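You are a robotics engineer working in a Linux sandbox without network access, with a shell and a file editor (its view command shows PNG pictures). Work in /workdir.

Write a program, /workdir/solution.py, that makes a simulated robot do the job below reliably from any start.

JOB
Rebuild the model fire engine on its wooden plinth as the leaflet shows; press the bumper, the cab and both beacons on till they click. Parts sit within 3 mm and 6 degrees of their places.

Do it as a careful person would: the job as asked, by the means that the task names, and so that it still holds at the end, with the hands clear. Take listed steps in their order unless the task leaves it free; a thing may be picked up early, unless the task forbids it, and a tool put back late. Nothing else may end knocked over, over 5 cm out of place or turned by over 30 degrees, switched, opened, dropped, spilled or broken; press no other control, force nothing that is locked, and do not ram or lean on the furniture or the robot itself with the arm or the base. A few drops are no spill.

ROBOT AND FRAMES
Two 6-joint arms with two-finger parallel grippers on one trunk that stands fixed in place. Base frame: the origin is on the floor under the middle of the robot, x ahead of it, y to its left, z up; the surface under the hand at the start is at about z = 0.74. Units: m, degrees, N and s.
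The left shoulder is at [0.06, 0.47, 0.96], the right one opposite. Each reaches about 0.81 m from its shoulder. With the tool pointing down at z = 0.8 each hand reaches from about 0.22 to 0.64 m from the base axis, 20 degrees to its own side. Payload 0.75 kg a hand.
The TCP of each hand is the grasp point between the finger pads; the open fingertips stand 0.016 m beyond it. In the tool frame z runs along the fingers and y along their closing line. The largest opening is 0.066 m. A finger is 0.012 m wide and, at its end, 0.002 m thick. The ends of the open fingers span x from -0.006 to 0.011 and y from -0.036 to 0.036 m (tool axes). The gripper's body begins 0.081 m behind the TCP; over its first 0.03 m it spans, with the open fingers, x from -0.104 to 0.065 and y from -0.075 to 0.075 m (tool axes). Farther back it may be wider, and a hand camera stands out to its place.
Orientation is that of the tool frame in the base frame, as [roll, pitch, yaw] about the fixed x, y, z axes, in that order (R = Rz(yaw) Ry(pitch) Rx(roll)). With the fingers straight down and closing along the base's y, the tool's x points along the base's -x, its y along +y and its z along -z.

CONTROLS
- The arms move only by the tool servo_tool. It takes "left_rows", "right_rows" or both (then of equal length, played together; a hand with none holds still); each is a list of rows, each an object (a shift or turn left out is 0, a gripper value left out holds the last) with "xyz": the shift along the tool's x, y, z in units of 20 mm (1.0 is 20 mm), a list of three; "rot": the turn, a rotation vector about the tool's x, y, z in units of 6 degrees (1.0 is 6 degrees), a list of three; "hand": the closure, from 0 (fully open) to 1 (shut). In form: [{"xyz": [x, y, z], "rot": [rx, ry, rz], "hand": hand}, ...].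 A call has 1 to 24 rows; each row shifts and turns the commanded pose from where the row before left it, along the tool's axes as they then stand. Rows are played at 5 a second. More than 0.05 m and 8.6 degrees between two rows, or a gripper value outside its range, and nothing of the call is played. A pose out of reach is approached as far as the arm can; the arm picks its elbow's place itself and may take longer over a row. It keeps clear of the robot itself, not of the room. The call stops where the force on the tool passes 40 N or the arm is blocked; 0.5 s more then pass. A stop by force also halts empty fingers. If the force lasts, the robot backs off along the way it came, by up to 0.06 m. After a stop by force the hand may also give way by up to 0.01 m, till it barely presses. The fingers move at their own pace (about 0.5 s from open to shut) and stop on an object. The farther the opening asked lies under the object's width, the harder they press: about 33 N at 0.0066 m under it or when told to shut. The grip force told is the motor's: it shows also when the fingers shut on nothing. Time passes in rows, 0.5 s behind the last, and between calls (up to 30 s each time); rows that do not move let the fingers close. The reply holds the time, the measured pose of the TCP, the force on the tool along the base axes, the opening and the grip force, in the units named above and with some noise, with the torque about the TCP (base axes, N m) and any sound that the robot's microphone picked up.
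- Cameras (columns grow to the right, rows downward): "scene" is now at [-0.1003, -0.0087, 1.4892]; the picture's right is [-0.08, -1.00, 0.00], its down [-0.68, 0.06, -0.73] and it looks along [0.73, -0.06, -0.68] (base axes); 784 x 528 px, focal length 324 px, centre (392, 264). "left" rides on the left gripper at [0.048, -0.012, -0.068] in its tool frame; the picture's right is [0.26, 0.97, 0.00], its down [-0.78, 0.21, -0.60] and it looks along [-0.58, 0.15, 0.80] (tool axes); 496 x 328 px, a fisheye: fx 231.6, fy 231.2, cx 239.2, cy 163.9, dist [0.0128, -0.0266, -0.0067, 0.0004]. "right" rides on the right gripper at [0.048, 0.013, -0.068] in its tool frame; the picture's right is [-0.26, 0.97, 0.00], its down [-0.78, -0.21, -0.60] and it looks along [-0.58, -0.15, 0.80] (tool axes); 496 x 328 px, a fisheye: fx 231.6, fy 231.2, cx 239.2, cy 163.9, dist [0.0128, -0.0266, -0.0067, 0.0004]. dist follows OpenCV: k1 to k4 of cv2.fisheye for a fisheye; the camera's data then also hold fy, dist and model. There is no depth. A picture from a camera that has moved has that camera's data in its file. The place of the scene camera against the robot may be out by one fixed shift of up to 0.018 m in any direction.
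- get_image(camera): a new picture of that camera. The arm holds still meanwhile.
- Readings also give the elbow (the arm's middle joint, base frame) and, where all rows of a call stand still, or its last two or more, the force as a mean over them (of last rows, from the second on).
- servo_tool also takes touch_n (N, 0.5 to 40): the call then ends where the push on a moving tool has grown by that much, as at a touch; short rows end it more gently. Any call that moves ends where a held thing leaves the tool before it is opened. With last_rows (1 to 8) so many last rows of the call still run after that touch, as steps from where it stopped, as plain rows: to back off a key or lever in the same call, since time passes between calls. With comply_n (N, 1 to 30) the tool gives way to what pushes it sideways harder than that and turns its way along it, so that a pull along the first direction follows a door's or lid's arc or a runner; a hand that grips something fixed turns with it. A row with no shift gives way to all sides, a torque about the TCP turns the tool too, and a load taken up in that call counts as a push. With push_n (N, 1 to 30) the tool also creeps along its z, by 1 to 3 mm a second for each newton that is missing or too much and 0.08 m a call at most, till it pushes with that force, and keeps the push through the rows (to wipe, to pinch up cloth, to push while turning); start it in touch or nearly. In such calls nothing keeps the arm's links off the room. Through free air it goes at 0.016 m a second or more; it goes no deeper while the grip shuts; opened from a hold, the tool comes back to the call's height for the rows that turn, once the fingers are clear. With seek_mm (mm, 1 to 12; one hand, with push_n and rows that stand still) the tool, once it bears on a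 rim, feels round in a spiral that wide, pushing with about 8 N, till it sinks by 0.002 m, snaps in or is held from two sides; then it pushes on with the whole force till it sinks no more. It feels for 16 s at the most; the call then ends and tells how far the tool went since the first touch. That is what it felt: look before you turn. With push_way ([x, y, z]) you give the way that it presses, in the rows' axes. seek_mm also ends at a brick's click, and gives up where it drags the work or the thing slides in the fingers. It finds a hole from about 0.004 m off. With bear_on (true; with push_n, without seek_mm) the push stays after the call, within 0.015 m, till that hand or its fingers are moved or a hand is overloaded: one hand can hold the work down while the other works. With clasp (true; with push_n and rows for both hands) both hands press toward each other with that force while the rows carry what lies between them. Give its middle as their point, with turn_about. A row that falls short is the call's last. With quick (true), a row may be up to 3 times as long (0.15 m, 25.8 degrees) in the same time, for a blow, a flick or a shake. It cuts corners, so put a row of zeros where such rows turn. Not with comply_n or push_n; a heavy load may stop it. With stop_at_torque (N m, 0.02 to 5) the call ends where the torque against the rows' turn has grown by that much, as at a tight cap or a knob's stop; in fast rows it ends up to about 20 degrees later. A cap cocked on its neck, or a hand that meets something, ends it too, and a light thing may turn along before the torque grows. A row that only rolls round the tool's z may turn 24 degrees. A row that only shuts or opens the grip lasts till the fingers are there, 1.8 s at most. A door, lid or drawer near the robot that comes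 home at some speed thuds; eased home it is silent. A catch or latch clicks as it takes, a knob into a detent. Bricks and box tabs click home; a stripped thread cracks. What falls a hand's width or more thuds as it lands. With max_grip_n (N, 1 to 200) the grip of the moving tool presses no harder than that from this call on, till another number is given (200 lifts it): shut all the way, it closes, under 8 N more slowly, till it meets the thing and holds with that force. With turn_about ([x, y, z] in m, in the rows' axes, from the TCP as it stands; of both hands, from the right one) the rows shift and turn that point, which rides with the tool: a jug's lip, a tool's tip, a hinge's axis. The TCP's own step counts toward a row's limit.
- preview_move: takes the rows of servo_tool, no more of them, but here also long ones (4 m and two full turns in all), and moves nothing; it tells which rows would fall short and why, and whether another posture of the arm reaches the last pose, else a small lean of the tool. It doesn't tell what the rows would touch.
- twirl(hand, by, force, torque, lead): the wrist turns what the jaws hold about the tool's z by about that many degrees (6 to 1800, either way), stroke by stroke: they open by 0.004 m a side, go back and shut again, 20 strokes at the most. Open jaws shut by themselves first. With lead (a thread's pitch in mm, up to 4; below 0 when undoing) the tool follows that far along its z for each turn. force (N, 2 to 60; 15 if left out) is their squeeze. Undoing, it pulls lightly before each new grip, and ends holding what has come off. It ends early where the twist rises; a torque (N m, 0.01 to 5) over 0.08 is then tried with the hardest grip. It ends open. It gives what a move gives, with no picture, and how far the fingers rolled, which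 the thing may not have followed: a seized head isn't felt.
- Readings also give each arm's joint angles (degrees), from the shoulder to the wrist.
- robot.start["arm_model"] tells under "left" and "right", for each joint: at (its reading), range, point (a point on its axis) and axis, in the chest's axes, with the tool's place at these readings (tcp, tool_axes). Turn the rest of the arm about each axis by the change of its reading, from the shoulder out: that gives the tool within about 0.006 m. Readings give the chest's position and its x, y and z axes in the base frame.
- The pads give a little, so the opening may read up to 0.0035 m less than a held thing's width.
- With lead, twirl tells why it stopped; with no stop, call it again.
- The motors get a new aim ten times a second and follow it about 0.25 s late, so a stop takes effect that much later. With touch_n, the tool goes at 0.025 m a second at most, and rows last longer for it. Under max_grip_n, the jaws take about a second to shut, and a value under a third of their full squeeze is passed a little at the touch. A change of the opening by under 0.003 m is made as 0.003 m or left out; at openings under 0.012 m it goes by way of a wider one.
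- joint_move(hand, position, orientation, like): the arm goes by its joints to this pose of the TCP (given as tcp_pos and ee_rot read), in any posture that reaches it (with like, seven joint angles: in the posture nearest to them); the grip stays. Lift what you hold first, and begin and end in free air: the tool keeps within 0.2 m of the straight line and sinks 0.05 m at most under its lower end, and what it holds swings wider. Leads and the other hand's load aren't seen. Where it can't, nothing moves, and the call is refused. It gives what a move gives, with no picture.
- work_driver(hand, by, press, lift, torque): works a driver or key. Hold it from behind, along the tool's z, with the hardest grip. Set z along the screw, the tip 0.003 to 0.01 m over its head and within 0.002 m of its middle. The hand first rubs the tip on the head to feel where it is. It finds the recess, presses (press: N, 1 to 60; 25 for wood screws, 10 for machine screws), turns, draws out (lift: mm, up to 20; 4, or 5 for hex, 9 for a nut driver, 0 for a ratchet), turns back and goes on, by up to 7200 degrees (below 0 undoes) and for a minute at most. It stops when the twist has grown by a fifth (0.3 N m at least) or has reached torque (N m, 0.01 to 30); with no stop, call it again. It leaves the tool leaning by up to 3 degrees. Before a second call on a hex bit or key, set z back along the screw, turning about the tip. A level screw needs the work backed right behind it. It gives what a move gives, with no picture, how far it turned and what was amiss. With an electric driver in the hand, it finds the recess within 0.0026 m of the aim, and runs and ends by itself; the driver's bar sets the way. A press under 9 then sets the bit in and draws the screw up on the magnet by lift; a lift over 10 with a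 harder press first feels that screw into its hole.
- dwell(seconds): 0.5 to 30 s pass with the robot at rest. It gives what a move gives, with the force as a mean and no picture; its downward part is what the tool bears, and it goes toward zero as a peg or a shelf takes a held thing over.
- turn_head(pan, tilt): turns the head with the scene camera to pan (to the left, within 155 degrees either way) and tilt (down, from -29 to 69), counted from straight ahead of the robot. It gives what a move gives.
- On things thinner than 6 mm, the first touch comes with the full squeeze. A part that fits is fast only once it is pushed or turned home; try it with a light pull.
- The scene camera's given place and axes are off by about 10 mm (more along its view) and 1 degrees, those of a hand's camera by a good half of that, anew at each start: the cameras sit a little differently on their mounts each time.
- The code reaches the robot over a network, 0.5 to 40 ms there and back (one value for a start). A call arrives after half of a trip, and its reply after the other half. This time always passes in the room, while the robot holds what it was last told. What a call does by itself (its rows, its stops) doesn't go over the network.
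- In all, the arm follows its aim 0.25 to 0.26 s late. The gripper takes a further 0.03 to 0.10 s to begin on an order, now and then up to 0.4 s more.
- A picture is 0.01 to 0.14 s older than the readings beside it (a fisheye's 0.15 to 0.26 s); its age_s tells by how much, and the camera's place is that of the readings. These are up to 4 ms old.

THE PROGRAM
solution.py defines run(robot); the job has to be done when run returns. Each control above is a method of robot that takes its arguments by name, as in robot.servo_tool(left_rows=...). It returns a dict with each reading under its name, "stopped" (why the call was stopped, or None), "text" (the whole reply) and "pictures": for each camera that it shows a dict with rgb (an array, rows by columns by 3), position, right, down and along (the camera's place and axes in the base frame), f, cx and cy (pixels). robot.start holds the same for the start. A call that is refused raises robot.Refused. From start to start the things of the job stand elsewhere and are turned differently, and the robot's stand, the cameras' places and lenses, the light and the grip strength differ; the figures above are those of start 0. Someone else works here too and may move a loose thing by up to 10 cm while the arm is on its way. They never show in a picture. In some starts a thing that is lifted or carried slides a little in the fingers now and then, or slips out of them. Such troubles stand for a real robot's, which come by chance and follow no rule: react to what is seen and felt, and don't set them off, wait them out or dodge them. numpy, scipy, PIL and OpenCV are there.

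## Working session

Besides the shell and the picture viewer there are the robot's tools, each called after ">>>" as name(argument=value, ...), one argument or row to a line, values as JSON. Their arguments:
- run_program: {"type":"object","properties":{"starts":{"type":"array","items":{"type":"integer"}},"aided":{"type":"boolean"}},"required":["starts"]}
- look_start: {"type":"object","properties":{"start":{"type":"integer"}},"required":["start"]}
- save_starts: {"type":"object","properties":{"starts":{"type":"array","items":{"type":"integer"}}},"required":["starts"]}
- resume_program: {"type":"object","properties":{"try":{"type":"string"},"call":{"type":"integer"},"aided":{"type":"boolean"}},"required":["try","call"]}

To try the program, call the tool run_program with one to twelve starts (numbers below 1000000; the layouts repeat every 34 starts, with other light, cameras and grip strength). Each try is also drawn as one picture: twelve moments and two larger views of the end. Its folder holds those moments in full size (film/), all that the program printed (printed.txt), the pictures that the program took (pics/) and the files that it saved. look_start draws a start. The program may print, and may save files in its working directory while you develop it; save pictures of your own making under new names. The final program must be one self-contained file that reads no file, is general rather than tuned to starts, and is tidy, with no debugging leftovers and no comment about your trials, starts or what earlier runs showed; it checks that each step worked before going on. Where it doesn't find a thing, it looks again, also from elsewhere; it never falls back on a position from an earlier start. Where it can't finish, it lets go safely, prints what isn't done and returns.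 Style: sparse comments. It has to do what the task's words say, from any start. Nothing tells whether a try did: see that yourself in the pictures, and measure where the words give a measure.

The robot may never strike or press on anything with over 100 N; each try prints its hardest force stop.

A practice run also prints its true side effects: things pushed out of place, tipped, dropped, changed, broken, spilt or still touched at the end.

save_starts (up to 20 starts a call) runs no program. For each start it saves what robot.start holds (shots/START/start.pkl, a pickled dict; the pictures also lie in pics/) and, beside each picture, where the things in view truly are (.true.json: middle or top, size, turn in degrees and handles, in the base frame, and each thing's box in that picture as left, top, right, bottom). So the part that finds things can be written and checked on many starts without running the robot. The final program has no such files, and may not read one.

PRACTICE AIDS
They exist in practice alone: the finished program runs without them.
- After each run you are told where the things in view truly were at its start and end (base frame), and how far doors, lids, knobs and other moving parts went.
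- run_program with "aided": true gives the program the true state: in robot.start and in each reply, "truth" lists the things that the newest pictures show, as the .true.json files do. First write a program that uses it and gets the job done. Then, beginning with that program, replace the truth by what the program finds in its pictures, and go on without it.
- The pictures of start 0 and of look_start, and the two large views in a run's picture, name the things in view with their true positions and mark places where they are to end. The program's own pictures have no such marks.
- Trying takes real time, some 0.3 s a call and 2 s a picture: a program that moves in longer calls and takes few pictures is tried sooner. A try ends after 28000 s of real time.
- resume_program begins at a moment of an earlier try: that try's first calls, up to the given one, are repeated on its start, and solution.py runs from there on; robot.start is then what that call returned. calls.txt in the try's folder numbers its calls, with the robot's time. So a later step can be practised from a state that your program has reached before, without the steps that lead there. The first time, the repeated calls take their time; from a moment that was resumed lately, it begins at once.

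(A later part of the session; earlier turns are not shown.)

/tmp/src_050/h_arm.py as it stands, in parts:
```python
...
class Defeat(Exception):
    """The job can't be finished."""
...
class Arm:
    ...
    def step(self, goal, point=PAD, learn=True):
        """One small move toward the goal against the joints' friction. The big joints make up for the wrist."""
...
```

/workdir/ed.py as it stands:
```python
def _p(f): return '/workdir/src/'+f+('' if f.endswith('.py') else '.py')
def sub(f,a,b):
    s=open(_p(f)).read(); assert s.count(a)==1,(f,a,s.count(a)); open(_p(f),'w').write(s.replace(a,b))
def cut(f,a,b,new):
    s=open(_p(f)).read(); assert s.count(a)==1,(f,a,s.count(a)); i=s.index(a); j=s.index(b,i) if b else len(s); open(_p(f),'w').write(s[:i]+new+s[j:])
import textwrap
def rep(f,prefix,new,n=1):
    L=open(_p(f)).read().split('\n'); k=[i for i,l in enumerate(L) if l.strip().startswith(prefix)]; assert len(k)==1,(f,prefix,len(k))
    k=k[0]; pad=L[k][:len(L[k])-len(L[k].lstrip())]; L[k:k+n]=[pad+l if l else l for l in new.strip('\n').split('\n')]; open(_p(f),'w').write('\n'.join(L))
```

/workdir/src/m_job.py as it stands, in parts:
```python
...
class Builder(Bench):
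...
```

```bash
cd /workdir; cat src/m_job.py; cat plans.py
```

```text
# The job

# Where to try in turn when a part comes to stand on its pins' tips, in units of its play.
PECKS = np.array([(0, 0), (0, 0), (1, 0), (-1, 0), (0, 1), (0, -1), (1.3, 1.3), (-1.3, -1.3), (1.3, -1.3), (-1.3, 1.3),
                  (2.4, 0), (-2.4, 0), (0, 2.4), (0, -2.4)])


def squared(place, grasp, share=1.0):
    """Where a part at this place in the hand comes to lie when the jaws have closed on it and turned it square."""
    middle = apply(grasp, PAD)
    face = np.eye(3)[np.abs(grasp[:3, 1]).argmax()]
    axis = place[:3, :3] @ face * np.sign(face @ grasp[:3, 1])
    R = turn(share * unit(np.cross(axis, [0, 1, 0])) * np.arccos(min(axis[1], 1))) @ place[:3, :3]
    return pose(apply(place, middle) * [1, 0, 1], R) @ pose(-middle)


class Builder(Bench):
    def look_round(self):
        self.get_bearings()
        pictures = self.survey()
        self.find([CHASSIS], pictures)
        if not self.loose:
            raise Defeat("the chassis can't be found")
        self.built["chassis"], = self.loose
        self.find(PARTS, pictures)

    def draw_nearer(self):
        """Draws the model a little toward the robot if its far front corner is barely in reach."""
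        chassis = self.built["chassis"]
        plan = plan_drag(self.arms, self.scene, chassis)
        if plan is None:
            return
        arm = plan.arm
        note("DRAG", arm.side, apply(plan.grasp, PAD), (chassis.T @ plan.grasp)[:3, :3].T, fmt(offset(plan.goal, chassis.T)))
        with contextlib.suppress(Trouble):
            self.park(but=arm)
            arm.travel(backed(chassis.T @ plan.grasp, 50))
            self.locate(chassis, arm.look(), 1, 0.4)
            for dz in (30, 20, 12, 8, 4, 0):
                arm.settle(backed(chassis.T @ plan.grasp, dz), within=1.2, tries=4)
            arm.relax()
            arm.grip(0, max_grip_n=25)
            note("   gripped", arm.width, arm.miss(chassis.T @ plan.grasp))
            if abs(arm.width - plan.width) < 6:
                place = inv(arm.tool) @ chassis.T
                arm.glide([plan.goal @ inv(place)], pace=4)
                arm.settle(plan.goal @ inv(place), within=3, tries=3)
                chassis.T, chassis.pictures = resting(chassis.shape, arm.tool @ place), []
                note("   dragged", fmt(offset(chassis.T, plan.goal)), arm.width, arm.reply[arm.side + "_force"])
            arm.relax()
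            arm.grip(OPEN)
            arm.glide([backed(arm.tool, 50)], pace=12)
        for along in (-160, -60, 120, -160):
            if pic := self.view(apply(chassis.T, (along, 0, 40)), 210, 25, chassis.pictures):
                self.locate(chassis, pic, 4, 3, (9, 6, 4, 3, 2))
                note("   refit", fmt(offset(chassis.T, plan.goal)), len(chassis.pictures))

    def build(self):
        tries, shunned = Counter(), {name: [] for name, *_ in STEPS}
        for _ in range(3):
            while step := next((step for step in STEPS if step[0] not in self.built), None):
                tries[step[0]] += 1
                if tries[step[0]] > 25:
                    raise Defeat("the %s won't go on" % step[0])
                try:
                    self.transfer(step, shunned[step[0]])
                except Trouble as trouble:
                    note("TROUBLE", step[0], trouble)
                    self.recover(step)
                    self.jostled.add(step[2])
                self.review(self.jostled)
                self.jostled.clear()
            if self.review([name for name, *_ in STEPS]):
                return
        raise Defeat("parts keep coming off")

    def review(self, names):
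        """Inspects those of these parts that are only set on; any that has come off is loose again."""
        for name, kind, *_ in STEPS:
            if name in names and name in self.built and not kind.press and kind is not INTERIOR:
                thing = self.built.pop(name)
                if self.inspect(thing, trust=0.4):
                    self.built[name] = thing
        return all(name in self.built for name in names)

    def seat(self, step):
        return self.built[step[2]].T @ pose(step[3])

    def at_hand(self, kind):
        """The loose parts of this kind, once all that is in doubt has been looked into."""
        for _ in range(3):
            if self.clues or self.scene.missing([kind] * PARTS.count(kind)):
                self.find(PARTS)
            if things := [thing for thing in self.loose if thing.kind is kind]:
                return things
        raise Defeat("the %s is nowhere to be seen" % kind.name)

    def transfer(self, step, shunned):
        """Takes the part to its seat, or to where it can be taken better."""
        things = self.at_hand(step[1])
        for thing in things:
            seated = thing.kind.aligned(self.seat(step), thing.T)
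            if thing.fallen and np.abs(apply(thing.T - seated, thing.shape.corners)).max() < 2.5:
                thing.T, thing.fallen = seated, False
                return self.finish(step, thing)
        seat = reachable_seat(self.arms, self.scene, things[0], self.seat(step))
        if seat is None:
            raise Defeat("the %s's seat is out of reach" % step[0])
        plans = [(plan_transfer(self.arms, self.scene, thing, seat, shunned,
                                direct=thing.lead > 0.1 or not ground(thing.centre)), thing)
                 for thing in things if not thing.fallen]
        if not any(plan for plan, _ in plans):
            plans = [(plan_fetch(self.arms, self.scene, thing, shunned), thing) for thing in things]
        plan, thing = min(plans, key=lambda pair: pair[0].cost if pair[0] else np.inf)
        if plan is None:
            for arm in self.arms:
                arm.stretch()
            self.lose(thing, thing.centre)
            raise Trouble("no hand gets at the %s" % step[0])
        arm, thing.T = plan.arm, thing.T @ plan.spin
        note("PLAN", step[0], arm.side, "cost %.1f width %.1f opening %.1f" % (plan.cost, plan.width, plan.opening), thing.centre, "->", plan.goal is not None and plan.goal[:3, 3], plan.final, (thing.T @ plan.grasp)[:3, 2])
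        shunned.append((arm, thing.T @ plan.grasp))
        self.park(but=arm)
        self.pick(thing, plan)
        shunned.pop()
        turned = np.linalg.norm(offset(arm.load.place, inv(plan.grasp))[3:])
        shifted = np.linalg.norm(apply(arm.load.place @ plan.grasp, PAD) - PAD)
        note("   astray", turned / DEG, apply(arm.load.place @ plan.grasp, PAD) - PAD)
        if plan.goal is None or turned > 6 * DEG or shifted > 3:
            plan = (plan_transfer(self.arms, self.scene, thing, seat, holder=arm, direct=plan.final)
                    or plan_laying(self.arms, self.scene, arm))
            note("   onward", plan and (plan.cost, plan.goal[2, :3], (plan.goal @ plan.grasp)[:3, 2]))
            if plan is None:
                raise Trouble("there is no room to set the %s down" % step[0])
        if plan.final:
            self.insert(arm, step, plan.goal)
        else:
            self.set_down(arm, plan.goal)

    def recover(self, step):
        """Draws the hands up, and sets down what they still hold."""
        for arm, attempt in itertools.product(self.arms, range(4)):
            if arm.load and (arm.width < 1.2 or attempt == 3):
                self.lose(arm.load.thing, arm.tool[:3, 3])
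                arm.load = None
            if arm.parked or attempt and not arm.load and arm.width > OPEN - 4:
                continue
            with contextlib.suppress(Trouble):
                if arm.room(arm.tool) < 15:
                    arm.glide([backed(arm.tool, 35)], pace=12)
                if not arm.load:
                    arm.grip(OPEN)
                    continue
                self.in_hand(arm, arm.look())
                plan = attempt < 2 and (
                    plan_transfer(self.arms, self.scene, arm.load.thing, self.seat(step), holder=arm, direct=False)
                    or plan_laying(self.arms, self.scene, arm))
                self.set_down(arm, plan.goal if plan else arm.load.origin)

    def locate(self, thing, pic, shift=2.0, angle=3.0, reaches=(3, 2)):
        """Refits a loose part with a new picture; the older ones count only if they agree."""
        alone = self.scene.fit(thing, [pic], rest_prior(thing, shift, angle), reaches=reaches)[0]
        shifts = apply(alone, thing.shape.corners) - apply(thing.T, thing.shape.corners)
        moved = np.abs(shifts).max() > 2 and not thing.kind.round
        thing.pictures = [pic] if moved else thing.pictures[-3:] + [pic]
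        return self.scene.refit(thing, thing.pictures, rest_prior(thing, shift, angle), reaches)

    def sight(self, arm, thing):
        """Looks at a loose part again and fits it by outline and colours. Gives the picture and the likeness."""
        pic = self.look(arm, thing)
        views = [self.scene.view_of(thing, pic)]

        def fitted(start, pictures, credit=0.0):
            thing.T, thing.pictures = start, pictures
            self.locate(thing, pic, 3, 4, (6, 4, 3, 2))
            likeness = self.scene.likeness(thing, pic)
            return likeness + 0.6 * red_match(thing.shape, thing.T, views) + credit, likeness, thing.T, thing.pictures

        fits = [fitted(thing.T, thing.pictures, 0.1)]
        starts = [climb(thing.shape, thing.T, views)] + [thing.T @ T for T in thing.kind.mistakes if T[0, 0] > 0.99]
        _, likeness, thing.T, thing.pictures = max(fits + [fitted(T, []) for T in starts], key=lambda fit: fit[0])
        note("   likeness %.2f" % likeness, thing.T is not fits[0][2] and "CLIMBED")
        return pic, likeness

    def pick(self, thing, plan):
        arm = plan.arm

        def hold(dz=0.0):
            return backed(thing.T @ plan.grasp, dz)

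        tips = apply(hold(), [(x, y * plan.opening / 2, 16) for x in (-1.1, 8.9) for y in (-1, 1)])
        clear = max(apply(thing.T, thing.shape.corners)[:, 2].max() - tips[:, 2].min(), 4) + 3
        if arm.width < OPEN - 4:
            arm.grip(OPEN)
        arm.travel(hold(max(clear + 28, TALLEST - tips[:, 2].min())))
        pic, likeness = self.sight(arm, thing)
        if likeness < min(thing.merit / 2, 0.6):
            self.lose(thing, thing.centre)
            raise Trouble("the %s isn't where it was" % thing.kind.name)
        self.note_strays(pic, thing.centre)
        if self.clues:
            raise Trouble("things have been moved")
        if arm.strain(hold()) == np.inf or self.scene.hand_gap(hold(), plan.opening, [thing]) < -0.5:
            raise Trouble("the %s lies otherwise than thought" % thing.kind.name)
        arm.grip(plan.opening)
        arm.glide([hold(clear + 6)])
        arm.settle(hold(clear + 2), within=1.0)
        self.locate(thing, pic := arm.look())
        before = Load(thing, inv(arm.tool) @ thing.T, plan.width, pic.seen_from(arm.mount))
        for dz in np.arange(clear - 2, 1, -4):
            arm.step(hold(dz))
            if np.linalg.norm(arm.miss(hold(dz))[:2]) > 1.5:
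                arm.settle(hold(dz), within=1.0, tries=3)
        arm.settle(hold(), within=0.8)
        if arm.miss(hold())[2] > 3.5:
            raise Trouble("the fingers don't get down round the %s" % thing.kind.name)
        arm.relax()
        if np.linalg.norm(arm.miss(hold())) > 1.8:
            arm.settle(hold(), within=0.8)
        closing = arm.tool
        arm.grip(0, max_grip_n=25)
        note("   gripped", arm.width, arm.reply[arm.side + "_grasp_force"])
        if arm.width < 1.2 or abs(arm.width - plan.width) > 3 + 0.5 * plan.width * (plan.goal is None):
            arm.grip(plan.opening)
            self.lose(thing, thing.centre)
            raise Trouble("the grip on the %s missed" % thing.kind.name)
        arm.lower(closing, PAD, 1)
        pic = arm.look()
        place = inv(arm.tool) @ thing.T
        place[1, 3] -= apply(place @ plan.grasp, PAD)[1]
        fits = []
        for share in (0, 0.33, 0.67, 1) if plan.goal is None else [0 if thing.kind.round else 1]:
            thing.T = arm.tool @ squared(place, plan.grasp, share)
            doubt = (1.5, 4) if plan.goal is None else (np.array([0.7, 0.7, 0.2]), np.array([0.5, 0.5, 1]))
            fits.append((self.scene.refit(thing, [pic], spread(*doubt), (4, 3, 2)), thing.T))
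        share, thing.T = max(fits, key=lambda fit: fit[0])
        if thing.kind.small and plan.goal is not None:
            before.place = inv(arm.tool) @ thing.T
            before.follow(pic.seen_from(arm.mount), -arm.tool[2, :3])
            thing.T = arm.tool @ before.place
        arm.load, thing.pictures = Load(thing, inv(arm.tool) @ thing.T, arm.width, pic.seen_from(arm.mount)), []
        note("   held", pic.n, fmt(offset(arm.load.place, place)), "%.2f" % share)
        arm.glide([raised(arm.tool, 25)], pace=12)
        if plan.goal is None:
            self.in_hand(arm, arm.look())

    def in_hand(self, arm, pic):
        arm.load.thing.T = arm.tool @ arm.load.place
        arm.load.follow(pic.seen_from(arm.mount, pic.free & ~self.scene.hidden(arm.load.thing, pic)), -arm.tool[2, :3])
        arm.load.thing.T = arm.tool @ arm.load.place

    def set_down(self, arm, goal):
        load, arm.sounds = arm.load, ""
        arm.travel(raised(goal, 18) @ inv(load.place))
        self.in_hand(arm, arm.look())
        for dz in (9, 5, 2.5):
            arm.settle(raised(goal, dz) @ inv(load.place), within=2, tries=3)
        for dz in (1, 0, -1, -2):
            arm.step(raised(goal, dz) @ inv(load.place), learn=False)
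            if apply(arm.tool @ load.place, load.thing.shape.corners)[:, 2].min() < 0.4:
                break
        load.thing.T = resting(load.thing.shape, arm.tool @ load.place)
        self.release(arm)
        if load.thing.fallen or load.thing.doubtful or goal[2, 2] < 0.999 or self.sight(arm, load.thing)[1] < 1.1:
            self.lose(load.thing, load.thing.centre)

    def release(self, arm):
        """Opens as far as there is room, and draws back."""
        arm.relax(5 * arm.clicked)  # the least pull would undo a click
        tool, thing = arm.tool, arm.load.thing
        roomy = (m for m in (16, 11, 7) if self.scene.hand_gap(tool, min(arm.width + m, OPEN), [thing], 3) > 1.5)
        margin = next(roomy, 4)
        arm.load = None
        arm.grip(min(arm.width + margin, OPEN))
        for dz in np.arange(3, apply(thing.T, thing.shape.corners)[:, 2].max() - tool[2, 3] + 22, 4):
            arm.step(backed(tool, dz))
        arm.glide([backed(arm.tool, 30)], pace=12)
        arm.grip(OPEN)

    def watch(self, step, arm):
        """Refits the held part, the chassis and this step's carrier with a new picture."""
        pic, chassis, carrier = arm.look(), self.built["chassis"], self.built[step[2]]
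        if arm.load:
            self.in_hand(arm, pic)
            pic = pic.seen_from(pic.T, pic.free & ~grown(pic.covered(arm.load.thing.shape.solids, arm.load.thing.T), 3))
        chassis.pictures = chassis.pictures[-1:] + [pic]
        T = self.scene.fit(chassis, chassis.pictures, rest_prior(chassis, 1.0, 0.4), reaches=(4, 3, 2), most=700)[0]
        note("   watch chassis", fmt(offset(T, chassis.T)))
        shift = T @ inv(chassis.T)
        for thing in self.built.values():
            thing.T = T if thing is chassis else shift @ thing.T
        if carrier is not chassis:
            prior = spread(np.array([0.5, 0.5, 0.1]), np.array([0.1, 0.1, 0.4]))
            carrier.T = self.scene.fit(carrier, [pic], prior, reaches=(3, 2), most=500)[0]

    def insert(self, arm, step, goal):
        """Sets the held part on its pins, lets go, and presses it home if it clicks."""
        thing, twist = arm.load.thing, inv(self.seat(step)) @ goal
        arm.sounds, self.built["chassis"].pictures = "", []
        arm.travel(raised(goal, thing.kind.mouths[0] + 22) @ inv(arm.load.place))
        self.watch(step, arm)
        with self.steadying(self.built[step[2]], arm):
            self.peck(arm, step, twist)
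            thing.T = thing.kind.aligned(self.seat(step), goal)
            if thing.kind is BEACON:  # fingertips would slide off its dome
                arm.press(arm.load.place[:3, 3], thing.T[:3, 3])
            if self.built[step[2]].kind.tail:
                self.line_up(arm)
            self.release(arm)
        self.finish(step, thing, bool(thing.kind.press) and arm.clicked)

    def finish(self, step, thing, clicked=False):
        if not clicked and not self.inspect(thing, [T for T in thing.kind.mistakes if abs(T[0, 0]) > 0.99]):
            raise Trouble("the %s doesn't sit" % step[0])
        if thing.kind.press and not clicked:
            self.press_home(thing)
        self.built[step[0]] = thing

    def peck(self, arm, step, twist):
        """Lowers the held part gently, here and there if need be, till it slides onto its pins."""
        load, kind = arm.load, step[1]
        mouths, low_enough = kind.mouths, 2.0 if self.built[step[2]].kind.tail else 0.5

        def aim(aside=(0, 0)):
            return nudge(self.seat(step) @ twist, np.r_[aside, 0, 0, 0, 0]) @ inv(load.place)

        def room(height):
            return self.scene.hand_gap(raised(aim(), height), load.width, [load.thing])

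        while low_enough < kind.drop and room(low_enough - 0.5) < 1.5:
            low_enough += 1
        on_pins = max(2.8, low_enough + 0.8) if kind.small or kind.shape.size[0] > 80 else min(mouths[-1], 7.3) - 2.2
        for aside in PECKS * kind.play:
            note("   PECK", aside, low_enough, "room %.1f %.1f %.1f" % (room(0), room(3.5), room(7)), arm.strain(aim()), load.width, (inv(self.seat(step)) @ aim())[:3, 2], aim()[2, 0])
            if arm.strain(aim()) == np.inf:
                arm.stretch()
            if arm.strain(aim()) == np.inf or room(kind.drop) < -1.5:
                raise Trouble("the %s sits badly in the hand" % step[0])
            place = load.place
            arm.settle(raised(aim(aside), mouths[0] + 4), place[:3, 3], within=0.8, tries=6)
            self.watch(step, arm)
            if np.linalg.norm(apply(load.place - place, kind.shape.middle)) > 2.5:  # to be seen better from higher up
                load.place, mouths = place, kind.mouths
                arm.glide([raised(aim(aside), mouths[0] + 22)], pace=12)
                self.watch(step, arm)
                continue
            for mouth, floor in zip(mouths, [*np.add(mouths[1:], 3.5), low_enough]):
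                if (height := arm.thread(aim(aside), load.place[:3, 3], mouth, floor)) > floor:
                    break
            if height < on_pins:
                return
            self.jostled |= {name for name, other in self.built.items()
                             if gap_between(kind.shape, self.seat(step), other.shape, other.T, 10) < 8}
            mouths = kind.mouths if height > mouths[-1] + 3 else mouths[-1:]
            arm.relax()
        raise Trouble("the %s doesn't find its pins" % step[0])

    def line_up(self, arm):
        """Draws the held part toward the model's middle line, against the play of all that carries it."""
        chassis, point = self.built["chassis"].T, arm.load.place[:3, 3]
        goal = pose(-chassis[:3, 1] * apply(inv(chassis) @ arm.tool, point)[1]) @ arm.tool
        for _ in range(3):
            note("   LINE UP", arm.miss(goal, point))
            if abs(arm.miss(goal, point) @ chassis[:3, 1]) > 1.3:
                arm.step(goal, point, learn=False)

    @contextlib.contextmanager
    def steadying(self, carrier, busy):
        """Rests the other hand's fingertips on the tail of a part that would tip under the busy hand's push."""
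        arm, found = next(arm for arm in self.arms if arm is not busy), None
        if carrier.kind.tail and arm.outward * (apply(carrier.T, carrier.kind.tail) - busy.tool[:3, 3])[1] > 0:
            tools, tips = touches(apply(carrier.T, carrier.kind.tail))
            apart = np.linalg.norm((tools - busy.tool)[:, :3] @ [0, 0, -130, 1], axis=1)
            with self.scene.sharing(busy.hand):
                found = cheapest(touch_strains(arm, tools) + (np.maximum(320 - apart, 0) / 25) ** 2, lambda i: (
                    0 if self.scene.hand_gap(tools[i], 0, [carrier]) > 6 else np.inf, 0), 400)
        if found is None:
            yield
            return
        touch, tip = tools[found[0]], tips[found[0]]
        note("   STEADY", touch[:3, 2], "%.1f" % found[1], apart[found[0]])
        try:
            with self.scene.sharing(busy.hand):
                self.approach(arm, touch, tip)
            arm.lower(raised(touch, 1), tip, 0)
            arm.relax()
            note("   steady at", arm.miss(touch, tip))
            with self.scene.sharing(arm.hand):
                yield
        finally:
            with self.scene.sharing(busy.hand):
                if not arm.parked:
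                    arm.glide([raised(arm.tool, 25)], pace=12)
                self.park(but=busy)
                arm.grip(OPEN)

    def approach(self, arm, touch, tip):
        """Brings the closed fingertips to just over where they are to touch."""
        arm.grip(0)
        arm.travel(raised(touch, 16))
        arm.look()
        for dz in (8, 4):
            arm.settle(raised(touch, dz), tip, within=0.6)

    def judge(self, thing, pic, mistakes):
        """How much better a picture suits a part on its seat than off, how surely it is there, and where if off."""
        seat, shape, fits = thing.T, thing.shape, []
        lifts = [pose((0, 0, 0.8)), pose((0, 0, 7.3))]
        lifts += [pose((0, 0, 4), ry(s / shape.size[0])) for s in (10, -10) if shape.size[0] > 80]
        for k, start in enumerate([*lifts, *mistakes]):
            thing.T = seat @ start
            T, _, share = self.scene.fit(thing, [pic], spread(np.array([0.4, 0.4, 0.9]), 1), reaches=(3, 2))
            seated = k < len(lifts) and apply(T - seat, shape.corners)[:, 2].max() < 3.4
            favour = self.scene.favours(pic, thing, T, fits[0][2] if fits else T)
            fits.append((share + red_match(shape, T, [pic]) + favour, seated, T))
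        thing.T = seat
        on, off = (max((fit for fit in fits if fit[1] == seated), key=lambda fit: fit[0],
                       default=(fits[0][0] - 1, seated, seat)) for seated in (True, False))
        note("   SITS", thing.kind.name, pic.n, fmt(offset(on[2], seat)), "lead %.2f there %.2f" % (on[0] - off[0], self.scene.favours(pic, thing, on[2])))
        return on[0] - off[0], self.scene.favours(pic, thing, (on if on[0] > off[0] else off)[2]), off[2]

    def inspect(self, thing, mistakes=(), trust=0.0):
        """Whether a part, seen from the side, is down on its seat. In doubt it is looked at from elsewhere too."""
        pictures, verdicts, lead, there = [], [], 0, 0
        while len(pictures) < 3 and (lead < 0.25 or there < 0):
            pic = self.view(thing.centre, max(110, thing.shape.radius + 30), 48, pictures, across=thing.length)
            if not pic:
                break
            pictures.append(pic)
            verdicts.append(self.judge(thing, pic, mistakes))
            lead, there = np.mean([verdict[:2] for verdict in verdicts], 0)
        if there < -0.05 - trust / 2:
            self.lose(thing, thing.centre)
        elif lead < -0.2 - trust:
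            thing.T = min(verdicts, key=lambda verdict: verdict[0])[2]
        else:
            return True
        return False

    def press_home(self, thing):
        """Presses on the part with closed fingertips till it clicks."""
        spot = apply(thing.T, thing.kind.press)
        tools, tips = touches(spot)
        options = [(touch_strains(arm, tools), arm) for arm in self.arms]
        costs, arm = min(options, key=lambda option: option[0].min() + option[1].parked)
        for _ in range(10):
            found = cheapest(costs, lambda i: (
                0.3 * max(4 - self.scene.hand_gap(tools[i], 0, [thing], 4), 0) ** 2, 0), 400)
            if found is None:
                break
            touch, tip = tools[found[0]], tips[found[0]]
            note("   PRESS", thing.kind.name, touch[:3, 2], touch[:3, 0], "%.1f" % found[1])
            costs += np.abs(tools - touch)[:, :3, :3].max((1, 2)) < 0.6
            self.park(but=arm)
            self.approach(arm, touch, tip)
            arm.sounds = ""
            for dz in (2, 0, -1):
                arm.step(raised(touch, dz), tip, learn=False)
            arm.press(tip, spot)
            arm.glide([raised(touch, 25)], pace=12)
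            arm.grip(OPEN)
            if arm.clicked:
                return
            if not self.inspect(thing):
                raise Trouble("the %s came off under the fingers" % thing.kind.name)
        print("No click was heard from the %s." % thing.kind.name)


def run(robot):
    builder = Builder(robot)
    try:
        builder.look_round()
        builder.draw_nearer()
        builder.build()
    except (Trouble, Defeat) as trouble:
        left = [name for name, *_ in STEPS if name not in builder.built]
        print("Stopped: %s. Not done: %s." % (trouble, ", ".join(left)))
    with contextlib.suppress(Trouble):
        builder.park()
# every step of every layout by plan_transfer, with the true places
from seats import *
import seats
def plans(s):
    sc,arms,built=setup(s); W,P=layout(s); out=[]; loose={}
    for name,kind,*_ in STEPS:
        if name in P: loose[name]=Thing(kind.shape,resting(kind.shape,P[name]),kind); sc.things.append(loose[name])
    for name,kind,carrier,at in STEPS:
        if name not in loose:
            t=loose[name]=Thing(kind.shape,pose(),kind); t.T=pose(free_spots(sc,t,1)[0]*[1,1,0]); sc.things.append(t)
        thing=loose[name]; seat=built[carrier].T@pose(at); t0=time.process_time()
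        if len(sys.argv)<3 or name in sys.argv[2:]:
            T=reachable_seat(arms,sc,thing,seat); legs=''; row=None
            for _ in range(4):
                n0=N[0]; p=T is not None and plan_transfer(arms,sc,thing,T)
                if not p:
                    legs+='?'; thing.T=pose(free_spots(sc,thing,2)[1]*[1,1,0]); continue
                legs+=p.arm.side[0]; 
                if p.final:
                    tool=p.goal@p.grasp; thing.T=p.goal
                    row=(name,legs,round(p.cost,1),N[0]-n0,*[round(float(min(sc.hand_gap(raised(tool,dz),p.width+e,[thing],5) for dz in (0,4,8))),1) for e in (0,5)],round(np.arccos(-tool[2,2])/DEG),round(np.arccos(T[2,2])/DEG),round(float(apply(p.grasp,PAD)[2]),1),round(time.process_time()-t0)); break
                thing.T=p.goal
            out.append(row or (name,legs))
        thing.T=seat; built[name]=thing
    return out
N=[0]; _bo=best_opening
import dev
def counted(*a): N[0]+=1; return _bo(*a)
dev.best_opening=counted
if __name__=='__main__':
    from multiprocessing import Pool
    with Pool(2) as p: res=p.map(plans,range(34),1)
    pickle.dump(res,open(sys.argv[1],'wb'))
    for i in range(len(res[0])):
        print(res[0][i][0],'| '.join('%d %s'%(s,' '.join(map(str,r[i][1:]))) for s,r in enumerate(res) if len(sys.argv)>2 or len(r[i])<3 or '?' in r[i][1] or min(r[i][4:6])<1.4 or r[i][3]>600))
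```

```bash
cd /workdir; (timeout 170 ./py plans.py /tmp/p.pkl bell > /tmp/plans_out.txt 2>&1 &) ; for d in runs/051* runs/052*; do echo $d $(tail -1 $d/calls.txt | cut -c1-80); done; cat src/h_arm.py
```

```text
runs/051_start234 1257 1551.7 s servo_tool
runs/051_start235 1157 1402.2 s servo_tool
runs/051_start236 1374 1636.4 s servo_tool
runs/051_start237 1340 1600.5 s servo_tool
runs/051_start238 1253 1457.3 s servo_tool
runs/051_start300 1505 1904.2 s servo_tool
runs/052_start307 571 1178.2 s servo_tool
runs/052_start310 1538 1974.9 s servo_tool
runs/052_start311 1893 2319.1 s servo_tool
runs/052_start315 1425 1717.5 s servo_tool
runs/052_start329 1561 1868.9 s servo_tool
runs/052_start331 3692 8057.0 s servo_tool


# Moving an arm

OPEN = 66.0
LOWEST, HIGHEST = np.array([[-100, -95, 29, -160, 18, -165], [100, 68.5, 170, 160, 120, 165]]) * DEG
BIG = np.array([False, True, True, False, False, False])
STIFFNESS = 7 / DEG  # of the big joints, in N m


class Trouble(Exception):
    """Something didn't go as planned."""


class Defeat(Exception):
    """The job can't be finished."""


def sag(q):
    return (np.array([0, 1.3 * gravity_load(q)[1], 0.65, 0, 0, 0])) * DEG


def stiction(q):
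    return np.array([0.17, 0.2 + 0.65 * abs(gravity_load(q)[1]), 0.3, 0.2, 0.2, 0.2]) * DEG


class Arm:
    """One arm. Its poses are the gripper's true ones in the world frame."""

    def __init__(self, robot, side, world_from_base, scene):
        self.robot, self.side, self.scene = robot, side, scene
        self.outward = 1 if side == "left" else -1
        self.shoulder = np.array([60, 470 * self.outward, 960.0])
        self.home = inverse(self.shoulder, pose((290, 480 * self.outward, 990), ry(np.pi)))[0]
        self.sounds = ""
        self.read(robot.start)
        self.mount = inv(self.reading) @ Picture(robot.start["pictures"][side]).told
        self.cal = Calibration(self.shoulder, self.mount, world_from_base)
        self.trim, self.told, self.highest = np.zeros(6), None, HIGHEST
        self.load, self.finger_margin, self.parked, self.mats = None, None, False, []

    def read(self, reply):
        turned = Rotation.from_euler("xyz", reply[self.side + "_ee_rot"], degrees=True).as_matrix()
        self.reading = pose(1000 * np.array(reply[self.side + "_tcp_pos"]), turned)
        self.q = inverse(self.shoulder, self.reading)[0]
        self.width = 1000 * reply[self.side + "_gripper_width"]
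        self.reply = reply
        self.sounds += reply.get("heard") or ""

    @property
    def tool(self):
        return self.tool_at(self.q)

    def tool_at(self, q):
        return self.cal.camera(q) @ inv(self.mount)

    @property
    def clicked(self):
        return self.sounds.endswith("snap")

    @property
    def hand(self):
        """The gripper as things that are in the other arm's way."""
        return [Thing(BODY, self.tool)] + [Thing(FINGER, T) for T in finger_poses(self.tool, self.width)]

    def levers(self, q, point):
        """How a point of the tool moves with each joint."""
        here = apply(self.tool_at(q), point)
        return np.array([apply(self.tool_at(q + d), point) - here for d in np.eye(6) * 1e-4]).T * 1e4

    def joints(self, tool):
        return self.cal.joints(tool @ self.mount)

    def strain(self, tools, upright=1.0):
        """How awkward these tool poses are; infinite where out of reach."""
        q, span = self.cal.true_joints(tools @ self.mount)
        q = q - self.cal.x[:6]
        lean = np.arccos(np.clip(-tools[..., 2, 2], -1, 1))
        cost = (upright * (lean / (30 * DEG)) ** 2 + (np.maximum(span - 540, 0) / 35) ** 2
                + 0.3 * (q[..., 5] / np.pi) ** 2
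                + (np.maximum(np.maximum(LOWEST - q, q - HIGHEST) / (15 * DEG) + 1, 0) ** 2).sum(-1))
        return np.where(((q > LOWEST) & (q < self.highest)).all(-1), cost, np.inf)

    def stretch(self):
        """Gives up the shoulder's reserve."""
        self.highest = HIGHEST + np.eye(6)[1] * 1.3 * DEG

    def jump(self, q):
        """Goes by the joints to these readings; this also makes the commanded pose known."""
        self.told = forward(self.shoulder, q - sag(q))
        angles = Rotation.from_matrix(self.told[:3, :3]).as_euler("xyz", degrees=True)
        try:
            self.read(self.robot.joint_move(hand=self.side, position=(self.told[:3, 3] / 1000).tolist(),
                                            orientation=angles.tolist()))
        except self.robot.Refused:
            self.told = forward(self.shoulder, self.q - sag(self.q))

    def play(self, commands, **options):
        """Commands these joint angles in turn. False if the robot stopped short."""
        rows = []
        for q in commands:
            goal = forward(self.shoulder, np.clip(q, LOWEST - 7 * DEG, HIGHEST + 4 * DEG))
            whole = offset(goal, self.told)
            count = int(max(np.linalg.norm(whole[:3]) / 48, np.linalg.norm(whole[3:]) / (8.3 * DEG))) + 1
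            for _ in range(count):
                step = whole.reshape(2, 3) @ self.told[:3, :3] / count
                rows.append({"xyz": (step[0] / 20).tolist(), "rot": (step[1] / (6 * DEG)).tolist()})
                self.told = nudge(self.told, whole / count)
        return all(self.send(rows[i:i + 24], **options) for i in range(0, len(rows), 24))

    def send(self, rows, **options):
        self.read(self.robot.servo_tool(**{self.side + "_rows": rows}, **options))
        if self.reply["stopped"]:
            self.told = self.reading
            if self.load:
                reply = self.robot.servo_tool(**{self.side + "_rows": [{"hand": 1}]})
                self.read(reply | {"stopped": self.reply["stopped"]})
        if self.load and self.width < 1.2:
            raise Trouble("the %s slipped out" % self.load.thing.kind.name)
        return not self.reply["stopped"]

    def grip(self, opening, **options):
        return self.send([{"hand": 1 - opening / OPEN}, {}], **options)

    def glide(self, corners, pace=35.0, rest=1):
        """Runs through these poses on straight legs, easing into each."""
        commands, start, q0 = [], self.tool, self.q
        for corner in corners:
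            q1 = self.joints(corner)
            length = np.linalg.norm((corner - start)[:3, 3])
            count = int(1.3 * max(length / pace, np.abs(q1 - q0).max() / (8 * DEG))) + 1
            for u in np.arange(1, count + 1) / count:
                q = self.joints(self.between(start, corner, 0.5 * u + 0.25 * (1 - np.cos(np.pi * u))))
                commands.append(q - sag(q) + self.trim + np.clip((q1 - q0) / DEG, -1, 1) * stiction(q))
            start, q0 = corner, q1
        going = self.play(commands + commands[-1:] * rest)
        lag = self.q - sag(self.q) - inverse(self.shoulder, self.told)[0]
        if going and (np.abs(lag) > stiction(self.q) + 1.2 * DEG).any() and self.room(self.tool) > 8:
            self.trim[:] = 0
            self.jump(self.q)
        return going

    def between(self, a, b, u):
        q = self.joints(a) * (1 - u) + self.joints(b) * u
        return pose(a[:3, 3] * (1 - u) + b[:3, 3] * u, self.tool_at(q)[:3, :3])

    def room(self, tool):
        skip = [self.load.thing] if self.load else []
        gap = self.scene.hand_gap(tool, self.width, skip, 20)
        return min(gap, self.scene.gap(self.load.thing.shape, tool @ self.load.place, skip, 20)) if self.load else gap

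    def clear(self, a, b, margin):
        swing = np.abs(self.joints(b) - self.joints(a)).max()
        count = int(max(np.linalg.norm((b - a)[:3, 3]) / 15, swing / (7 * DEG))) + 2
        return all(self.room(self.between(a, b, u)) > margin for u in np.linspace(0, 1, count))

    def route(self, start, goal):
        """Up, across at the lowest height that is free, and down."""
        least = 90 if np.linalg.norm((goal - start)[:2, 3]) > 60 and not self.load else 0
        for margin, height in itertools.product((16, 7), max(start[2, 3], goal[2, 3], least) + np.arange(0, 180, 20)):
            a, b = raised(start, height - start[2, 3]), raised(goal, height - goal[2, 3])
            if self.clear(a, b, margin) and all(self.clear(low, high, min(self.room(low) - 2, 4))
                                                for low, high in ((start, a), (goal, b))):
                return [a, b, goal]
        return None

    def travel(self, goal):
        start = self.tool
        corners = self.route(start, goal)
        if corners is None:
            hub = pose((-60, 250 * self.outward, 200), ry(np.pi))
            legs = self.route(start, hub), self.route(hub, goal)
            if None in legs:
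                raise Trouble("no free way for the %s hand" % self.side)
            corners = legs[0] + legs[1]
        corners = [c for c, last in zip(corners, [start] + corners) if np.abs(c - last).max() > 1e-3] or [goal]
        self.parked = False
        if not self.glide(corners):
            raise Trouble("the %s arm was stopped on its way" % self.side)

    def step(self, goal, point=PAD, learn=True):
        """One small move toward the goal against the joints' friction. The big joints make up for the wrist."""
        q = self.joints(goal)
        moves = np.abs(q - self.q) > np.array([0, 0, 0, 0.3, 0.3, 0.25]) * DEG
        q = np.where(moves, q, self.q)
        J = self.levers(q, point)[:, :3]
        q[:3] += np.linalg.solve(J, apply(goal, point) - apply(self.tool_at(q), point))
        moves[:3] = np.abs(q - self.q)[:3] * np.linalg.norm(J, axis=0) > 0.25
        going = self.play([q - sag(q) + self.trim + moves * np.sign(q - self.q) * stiction(q)])
        if learn:
            self.trim = np.clip(self.trim + moves * np.clip(0.6 * (q - self.q), -0.3 * DEG, 0.3 * DEG), -DEG, DEG)
        return going

    def relax(self, weight=0.0):
        """Takes the strain off the joints, but for a downward push of so many newtons."""
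        lead = -weight * BIG * self.levers(self.q, PAD)[2] / 1000 / STIFFNESS
        return self.play([self.q - sag(self.q) + self.trim + lead])

    def miss(self, goal, point=PAD):
        return apply(self.tool, point) - apply(goal, point)

    def settle(self, goal, point=PAD, within=0.6, tries=10):
        for _ in range(tries):
            miss = self.miss(goal, point)
            askew = np.linalg.norm(offset(self.tool, goal)[3:])
            if np.hypot(*miss[:2]) < within and abs(miss[2]) < 1.5 * within and askew < 0.7 * DEG:
                return True
            self.step(goal, point)
        return False

    def lower(self, goal, point, within):
        """Leans down a little till the point is at the goal's height."""
        for dz in (0, -1, -2, -3):
            if self.miss(goal, point)[2] > within:
                self.step(raised(goal, dz), point, learn=False)

    def thread(self, goal, point, mouth, floor):
        """Lowers a point gently through a narrow place so high over its goal, to 'floor' or till it is held up.

        Till it is through it keeps to its arc round the shoulder, so that it doesn't matter when that joint slips.
        """
        arc = self.levers(self.q, point)[:, 1]
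        arc, dz, waits = arc / arc[2] - UP, mouth + 2, 0
        for _ in range(60):
            miss = self.miss(goal, point)
            height, askew = miss[2], np.linalg.norm(offset(self.tool, goal)[3:]) / DEG
            aside = np.hypot(*(miss - arc * (height - mouth))[:2])
            dz = min(dz, height) if height < mouth - 3 else dz
            poised = aside <= 0.4 and askew <= 0.7 and mouth + 0.5 < height < mouth + 3.2
            if dz == mouth + 2 and waits < 10 and not poised:
                waits += 1
            elif height < floor or dz < -2 or dz < min(height - 5.2, mouth - 3):
                break
            elif height > mouth - 0.5 and aside > 0.6 and waits < 15:
                waits, dz = waits + 1, max(dz, mouth + 0.5)
            else:
                dz -= 1.5
            aim = pose(UP * dz + arc * (dz - mouth) * (height > mouth - 1.5)) @ goal
            self.step(aim, point, learn=dz > 1 and height < dz + 4.5)
            note("   down %.1f" % dz, self.miss(goal, point), offset(self.tool, goal)[3:] / DEG, self.reply[self.side + "_force"])
        return self.miss(goal, point)[2]

    def press(self, point, spot):
        """Bears down on the spot, harder and harder and rocking a little, till it clicks or the point slips off."""
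        start, hold = self.q, np.zeros(6)
        rocking = np.array([(0, 0, 0, a, b, 0) for a, b in ((1, 0), (0, 1), (-1, 0), (0, -1), (0, 0))]) * 0.6 * DEG
        for force, sway in ((6, 0), (10, 0), (14, 0), (18, 0), (18, 1), (22, 0), (26, 0), (26, 1), (30, 0)):
            miss = apply(self.tool, point) - spot
            if self.clicked or miss[2] < -3 or np.hypot(*miss[:2]) > 3.2:
                break
            torques = -np.r_[1.2 * miss[:2], force] @ self.levers(self.q, point) / 1000
            lead = torques / STIFFNESS + np.sign(torques) * stiction(self.q)
            command = np.where(BIG, self.q + lead, start + hold) - sag(self.q)
            if not self.play(command + (rocking if sway else np.zeros((2, 6)))):
                break
            hold += np.clip(start - self.q, -DEG, DEG)
            note("   press", force, sway, (self.q - start) / DEG, apply(self.tool, point) - spot, self.reply[self.side + "_force"], self.sounds)
        self.relax(6)

    def vantage(self, target, distance, wish):
        """The cost and pose of the best free view of the target. wish(headings, tilts) rates the ways to look."""
        ways = np.array(list(itertools.product(np.arange(0, 360, 10) * DEG, np.arange(0, 56, 7) * DEG, (1, 1.2, 1.45))))
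        tools = np.array([pose(target, rz(heading) @ ry(np.pi - tilt)) @ pose((0, 0, -distance * farther), ry(36 * DEG))
                          for heading, tilt, farther in ways]) @ pose(-self.mount[:3, 3])
        costs = wish(ways[:, 0], ways[:, 1]) + 6 * (ways[:, 2] - 1) + self.strain(tools, 0.1)

        def check(i):
            free = self.room(tools[i]) > 14 and not self.scene.blocks(apply(tools[i], self.mount[:3, 3]), target)
            return 0 if free else np.inf, tools[i]

        return (cheapest(costs, check, 400) or (None, np.inf, None))[1:]

    def look(self):
        self.read(self.robot.dwell(seconds=0.5))
        pic = Picture(self.robot.get_image(camera=self.side)["pictures"][self.side])
        sight = sight_grid(pic, self.cal.camera(self.q), self.cal.doubt(self.q))
        if sight:
            self.cal.learn(self.q, *sight)
        pic.T, pic.opening = self.cal.camera(self.q), self.width
        pic.sure, pic.sightings = bool(sight), self.cal.sightings
        if self.finger_margin:
            self.mask_fingers(pic)
        return pic

    def appraise(self, *pictures):
        """Works out what in these pictures isn't the bare table, by the mat's colour in this camera."""
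        for pic in pictures:
            mat = grown(pic.green, -3) & pic.free
            if mat.sum() > 3000:
                self.mats.append(np.median(tints(pic)[mat], 0))
        for pic in pictures:
            pic.mat = np.median(self.mats, 0)
            pic.evidence = paint_evidence(pic)
        return pictures[-1]

    def mask_fingers(self, pic):
        for T in finger_poses(pic.T @ inv(self.mount), pic.opening):
            pic.free = (pic.free & ~grown(pic.covered(FINGERTIP.solids, T), self.finger_margin)
                        & ~grown(pic.covered(KNUCKLE, T), 2 * self.finger_margin))

    def fit_fingers(self, pictures):
        """Finds how the camera sits against the fingers."""
        guess = inv(nudge(self.cal.mount, self.cal.x[12:18]))
        views = []
        for pic in pictures:
            tips = pic.seen_from(np.eye(4))
            for place in finger_poses(np.eye(4), pic.opening):
                cut = [(BLACK, block(BLACK, 25, (-10, 25), (-22, 30))[1])]
                views.append((tips.seen_from(np.eye(4), pic.frame & tips.covered(cut, guess @ place)), place, []))
        tool, _, share = fit_shape(FINGERTIP, guess, views, spread(2.5, 2.5), (14, 10, 7, 5, 3, 2, 2))
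        self.mount, self.finger_margin = inv(tool), 3
        return share
```

```bash
cd /workdir; cat > /tmp/e9.py <<'EOF'
from ed import *
sub('m_job.py','''                if tries[step[0]] > 25:
''','''                if tries[step[0]] > 25 or max(arm.reply["time"] for arm in self.arms) > PATIENCE:
''')
sub('m_job.py','''# Where to try in turn when''','''PATIENCE = 4500  # seconds

# Where to try in turn when''')
EOF
./py /tmp/e9.py
cat > src/y_stop.py <<'EOF'

STOP_AFTER='bell'
_finish=Builder.finish
def finish(self,step,*a):
    _finish(self,step,*a)
    if step[0]==STOP_AFTER: raise Defeat('stop')
Builder.finish=finish
_recover=Builder.recover
def recover(self,step):
    if max(a.reply['time'] for a in self.arms)>1100: raise Defeat('time')
    _recover(self,step)
Builder.recover=recover
_run2=run
def run(robot):
    _run2(robot)
    raise RuntimeError('partial test build')
EOF
./mk.sh x_log y_stop; sleep 45; cat /tmp/plans_out.txt
```

```text
(no output)
```

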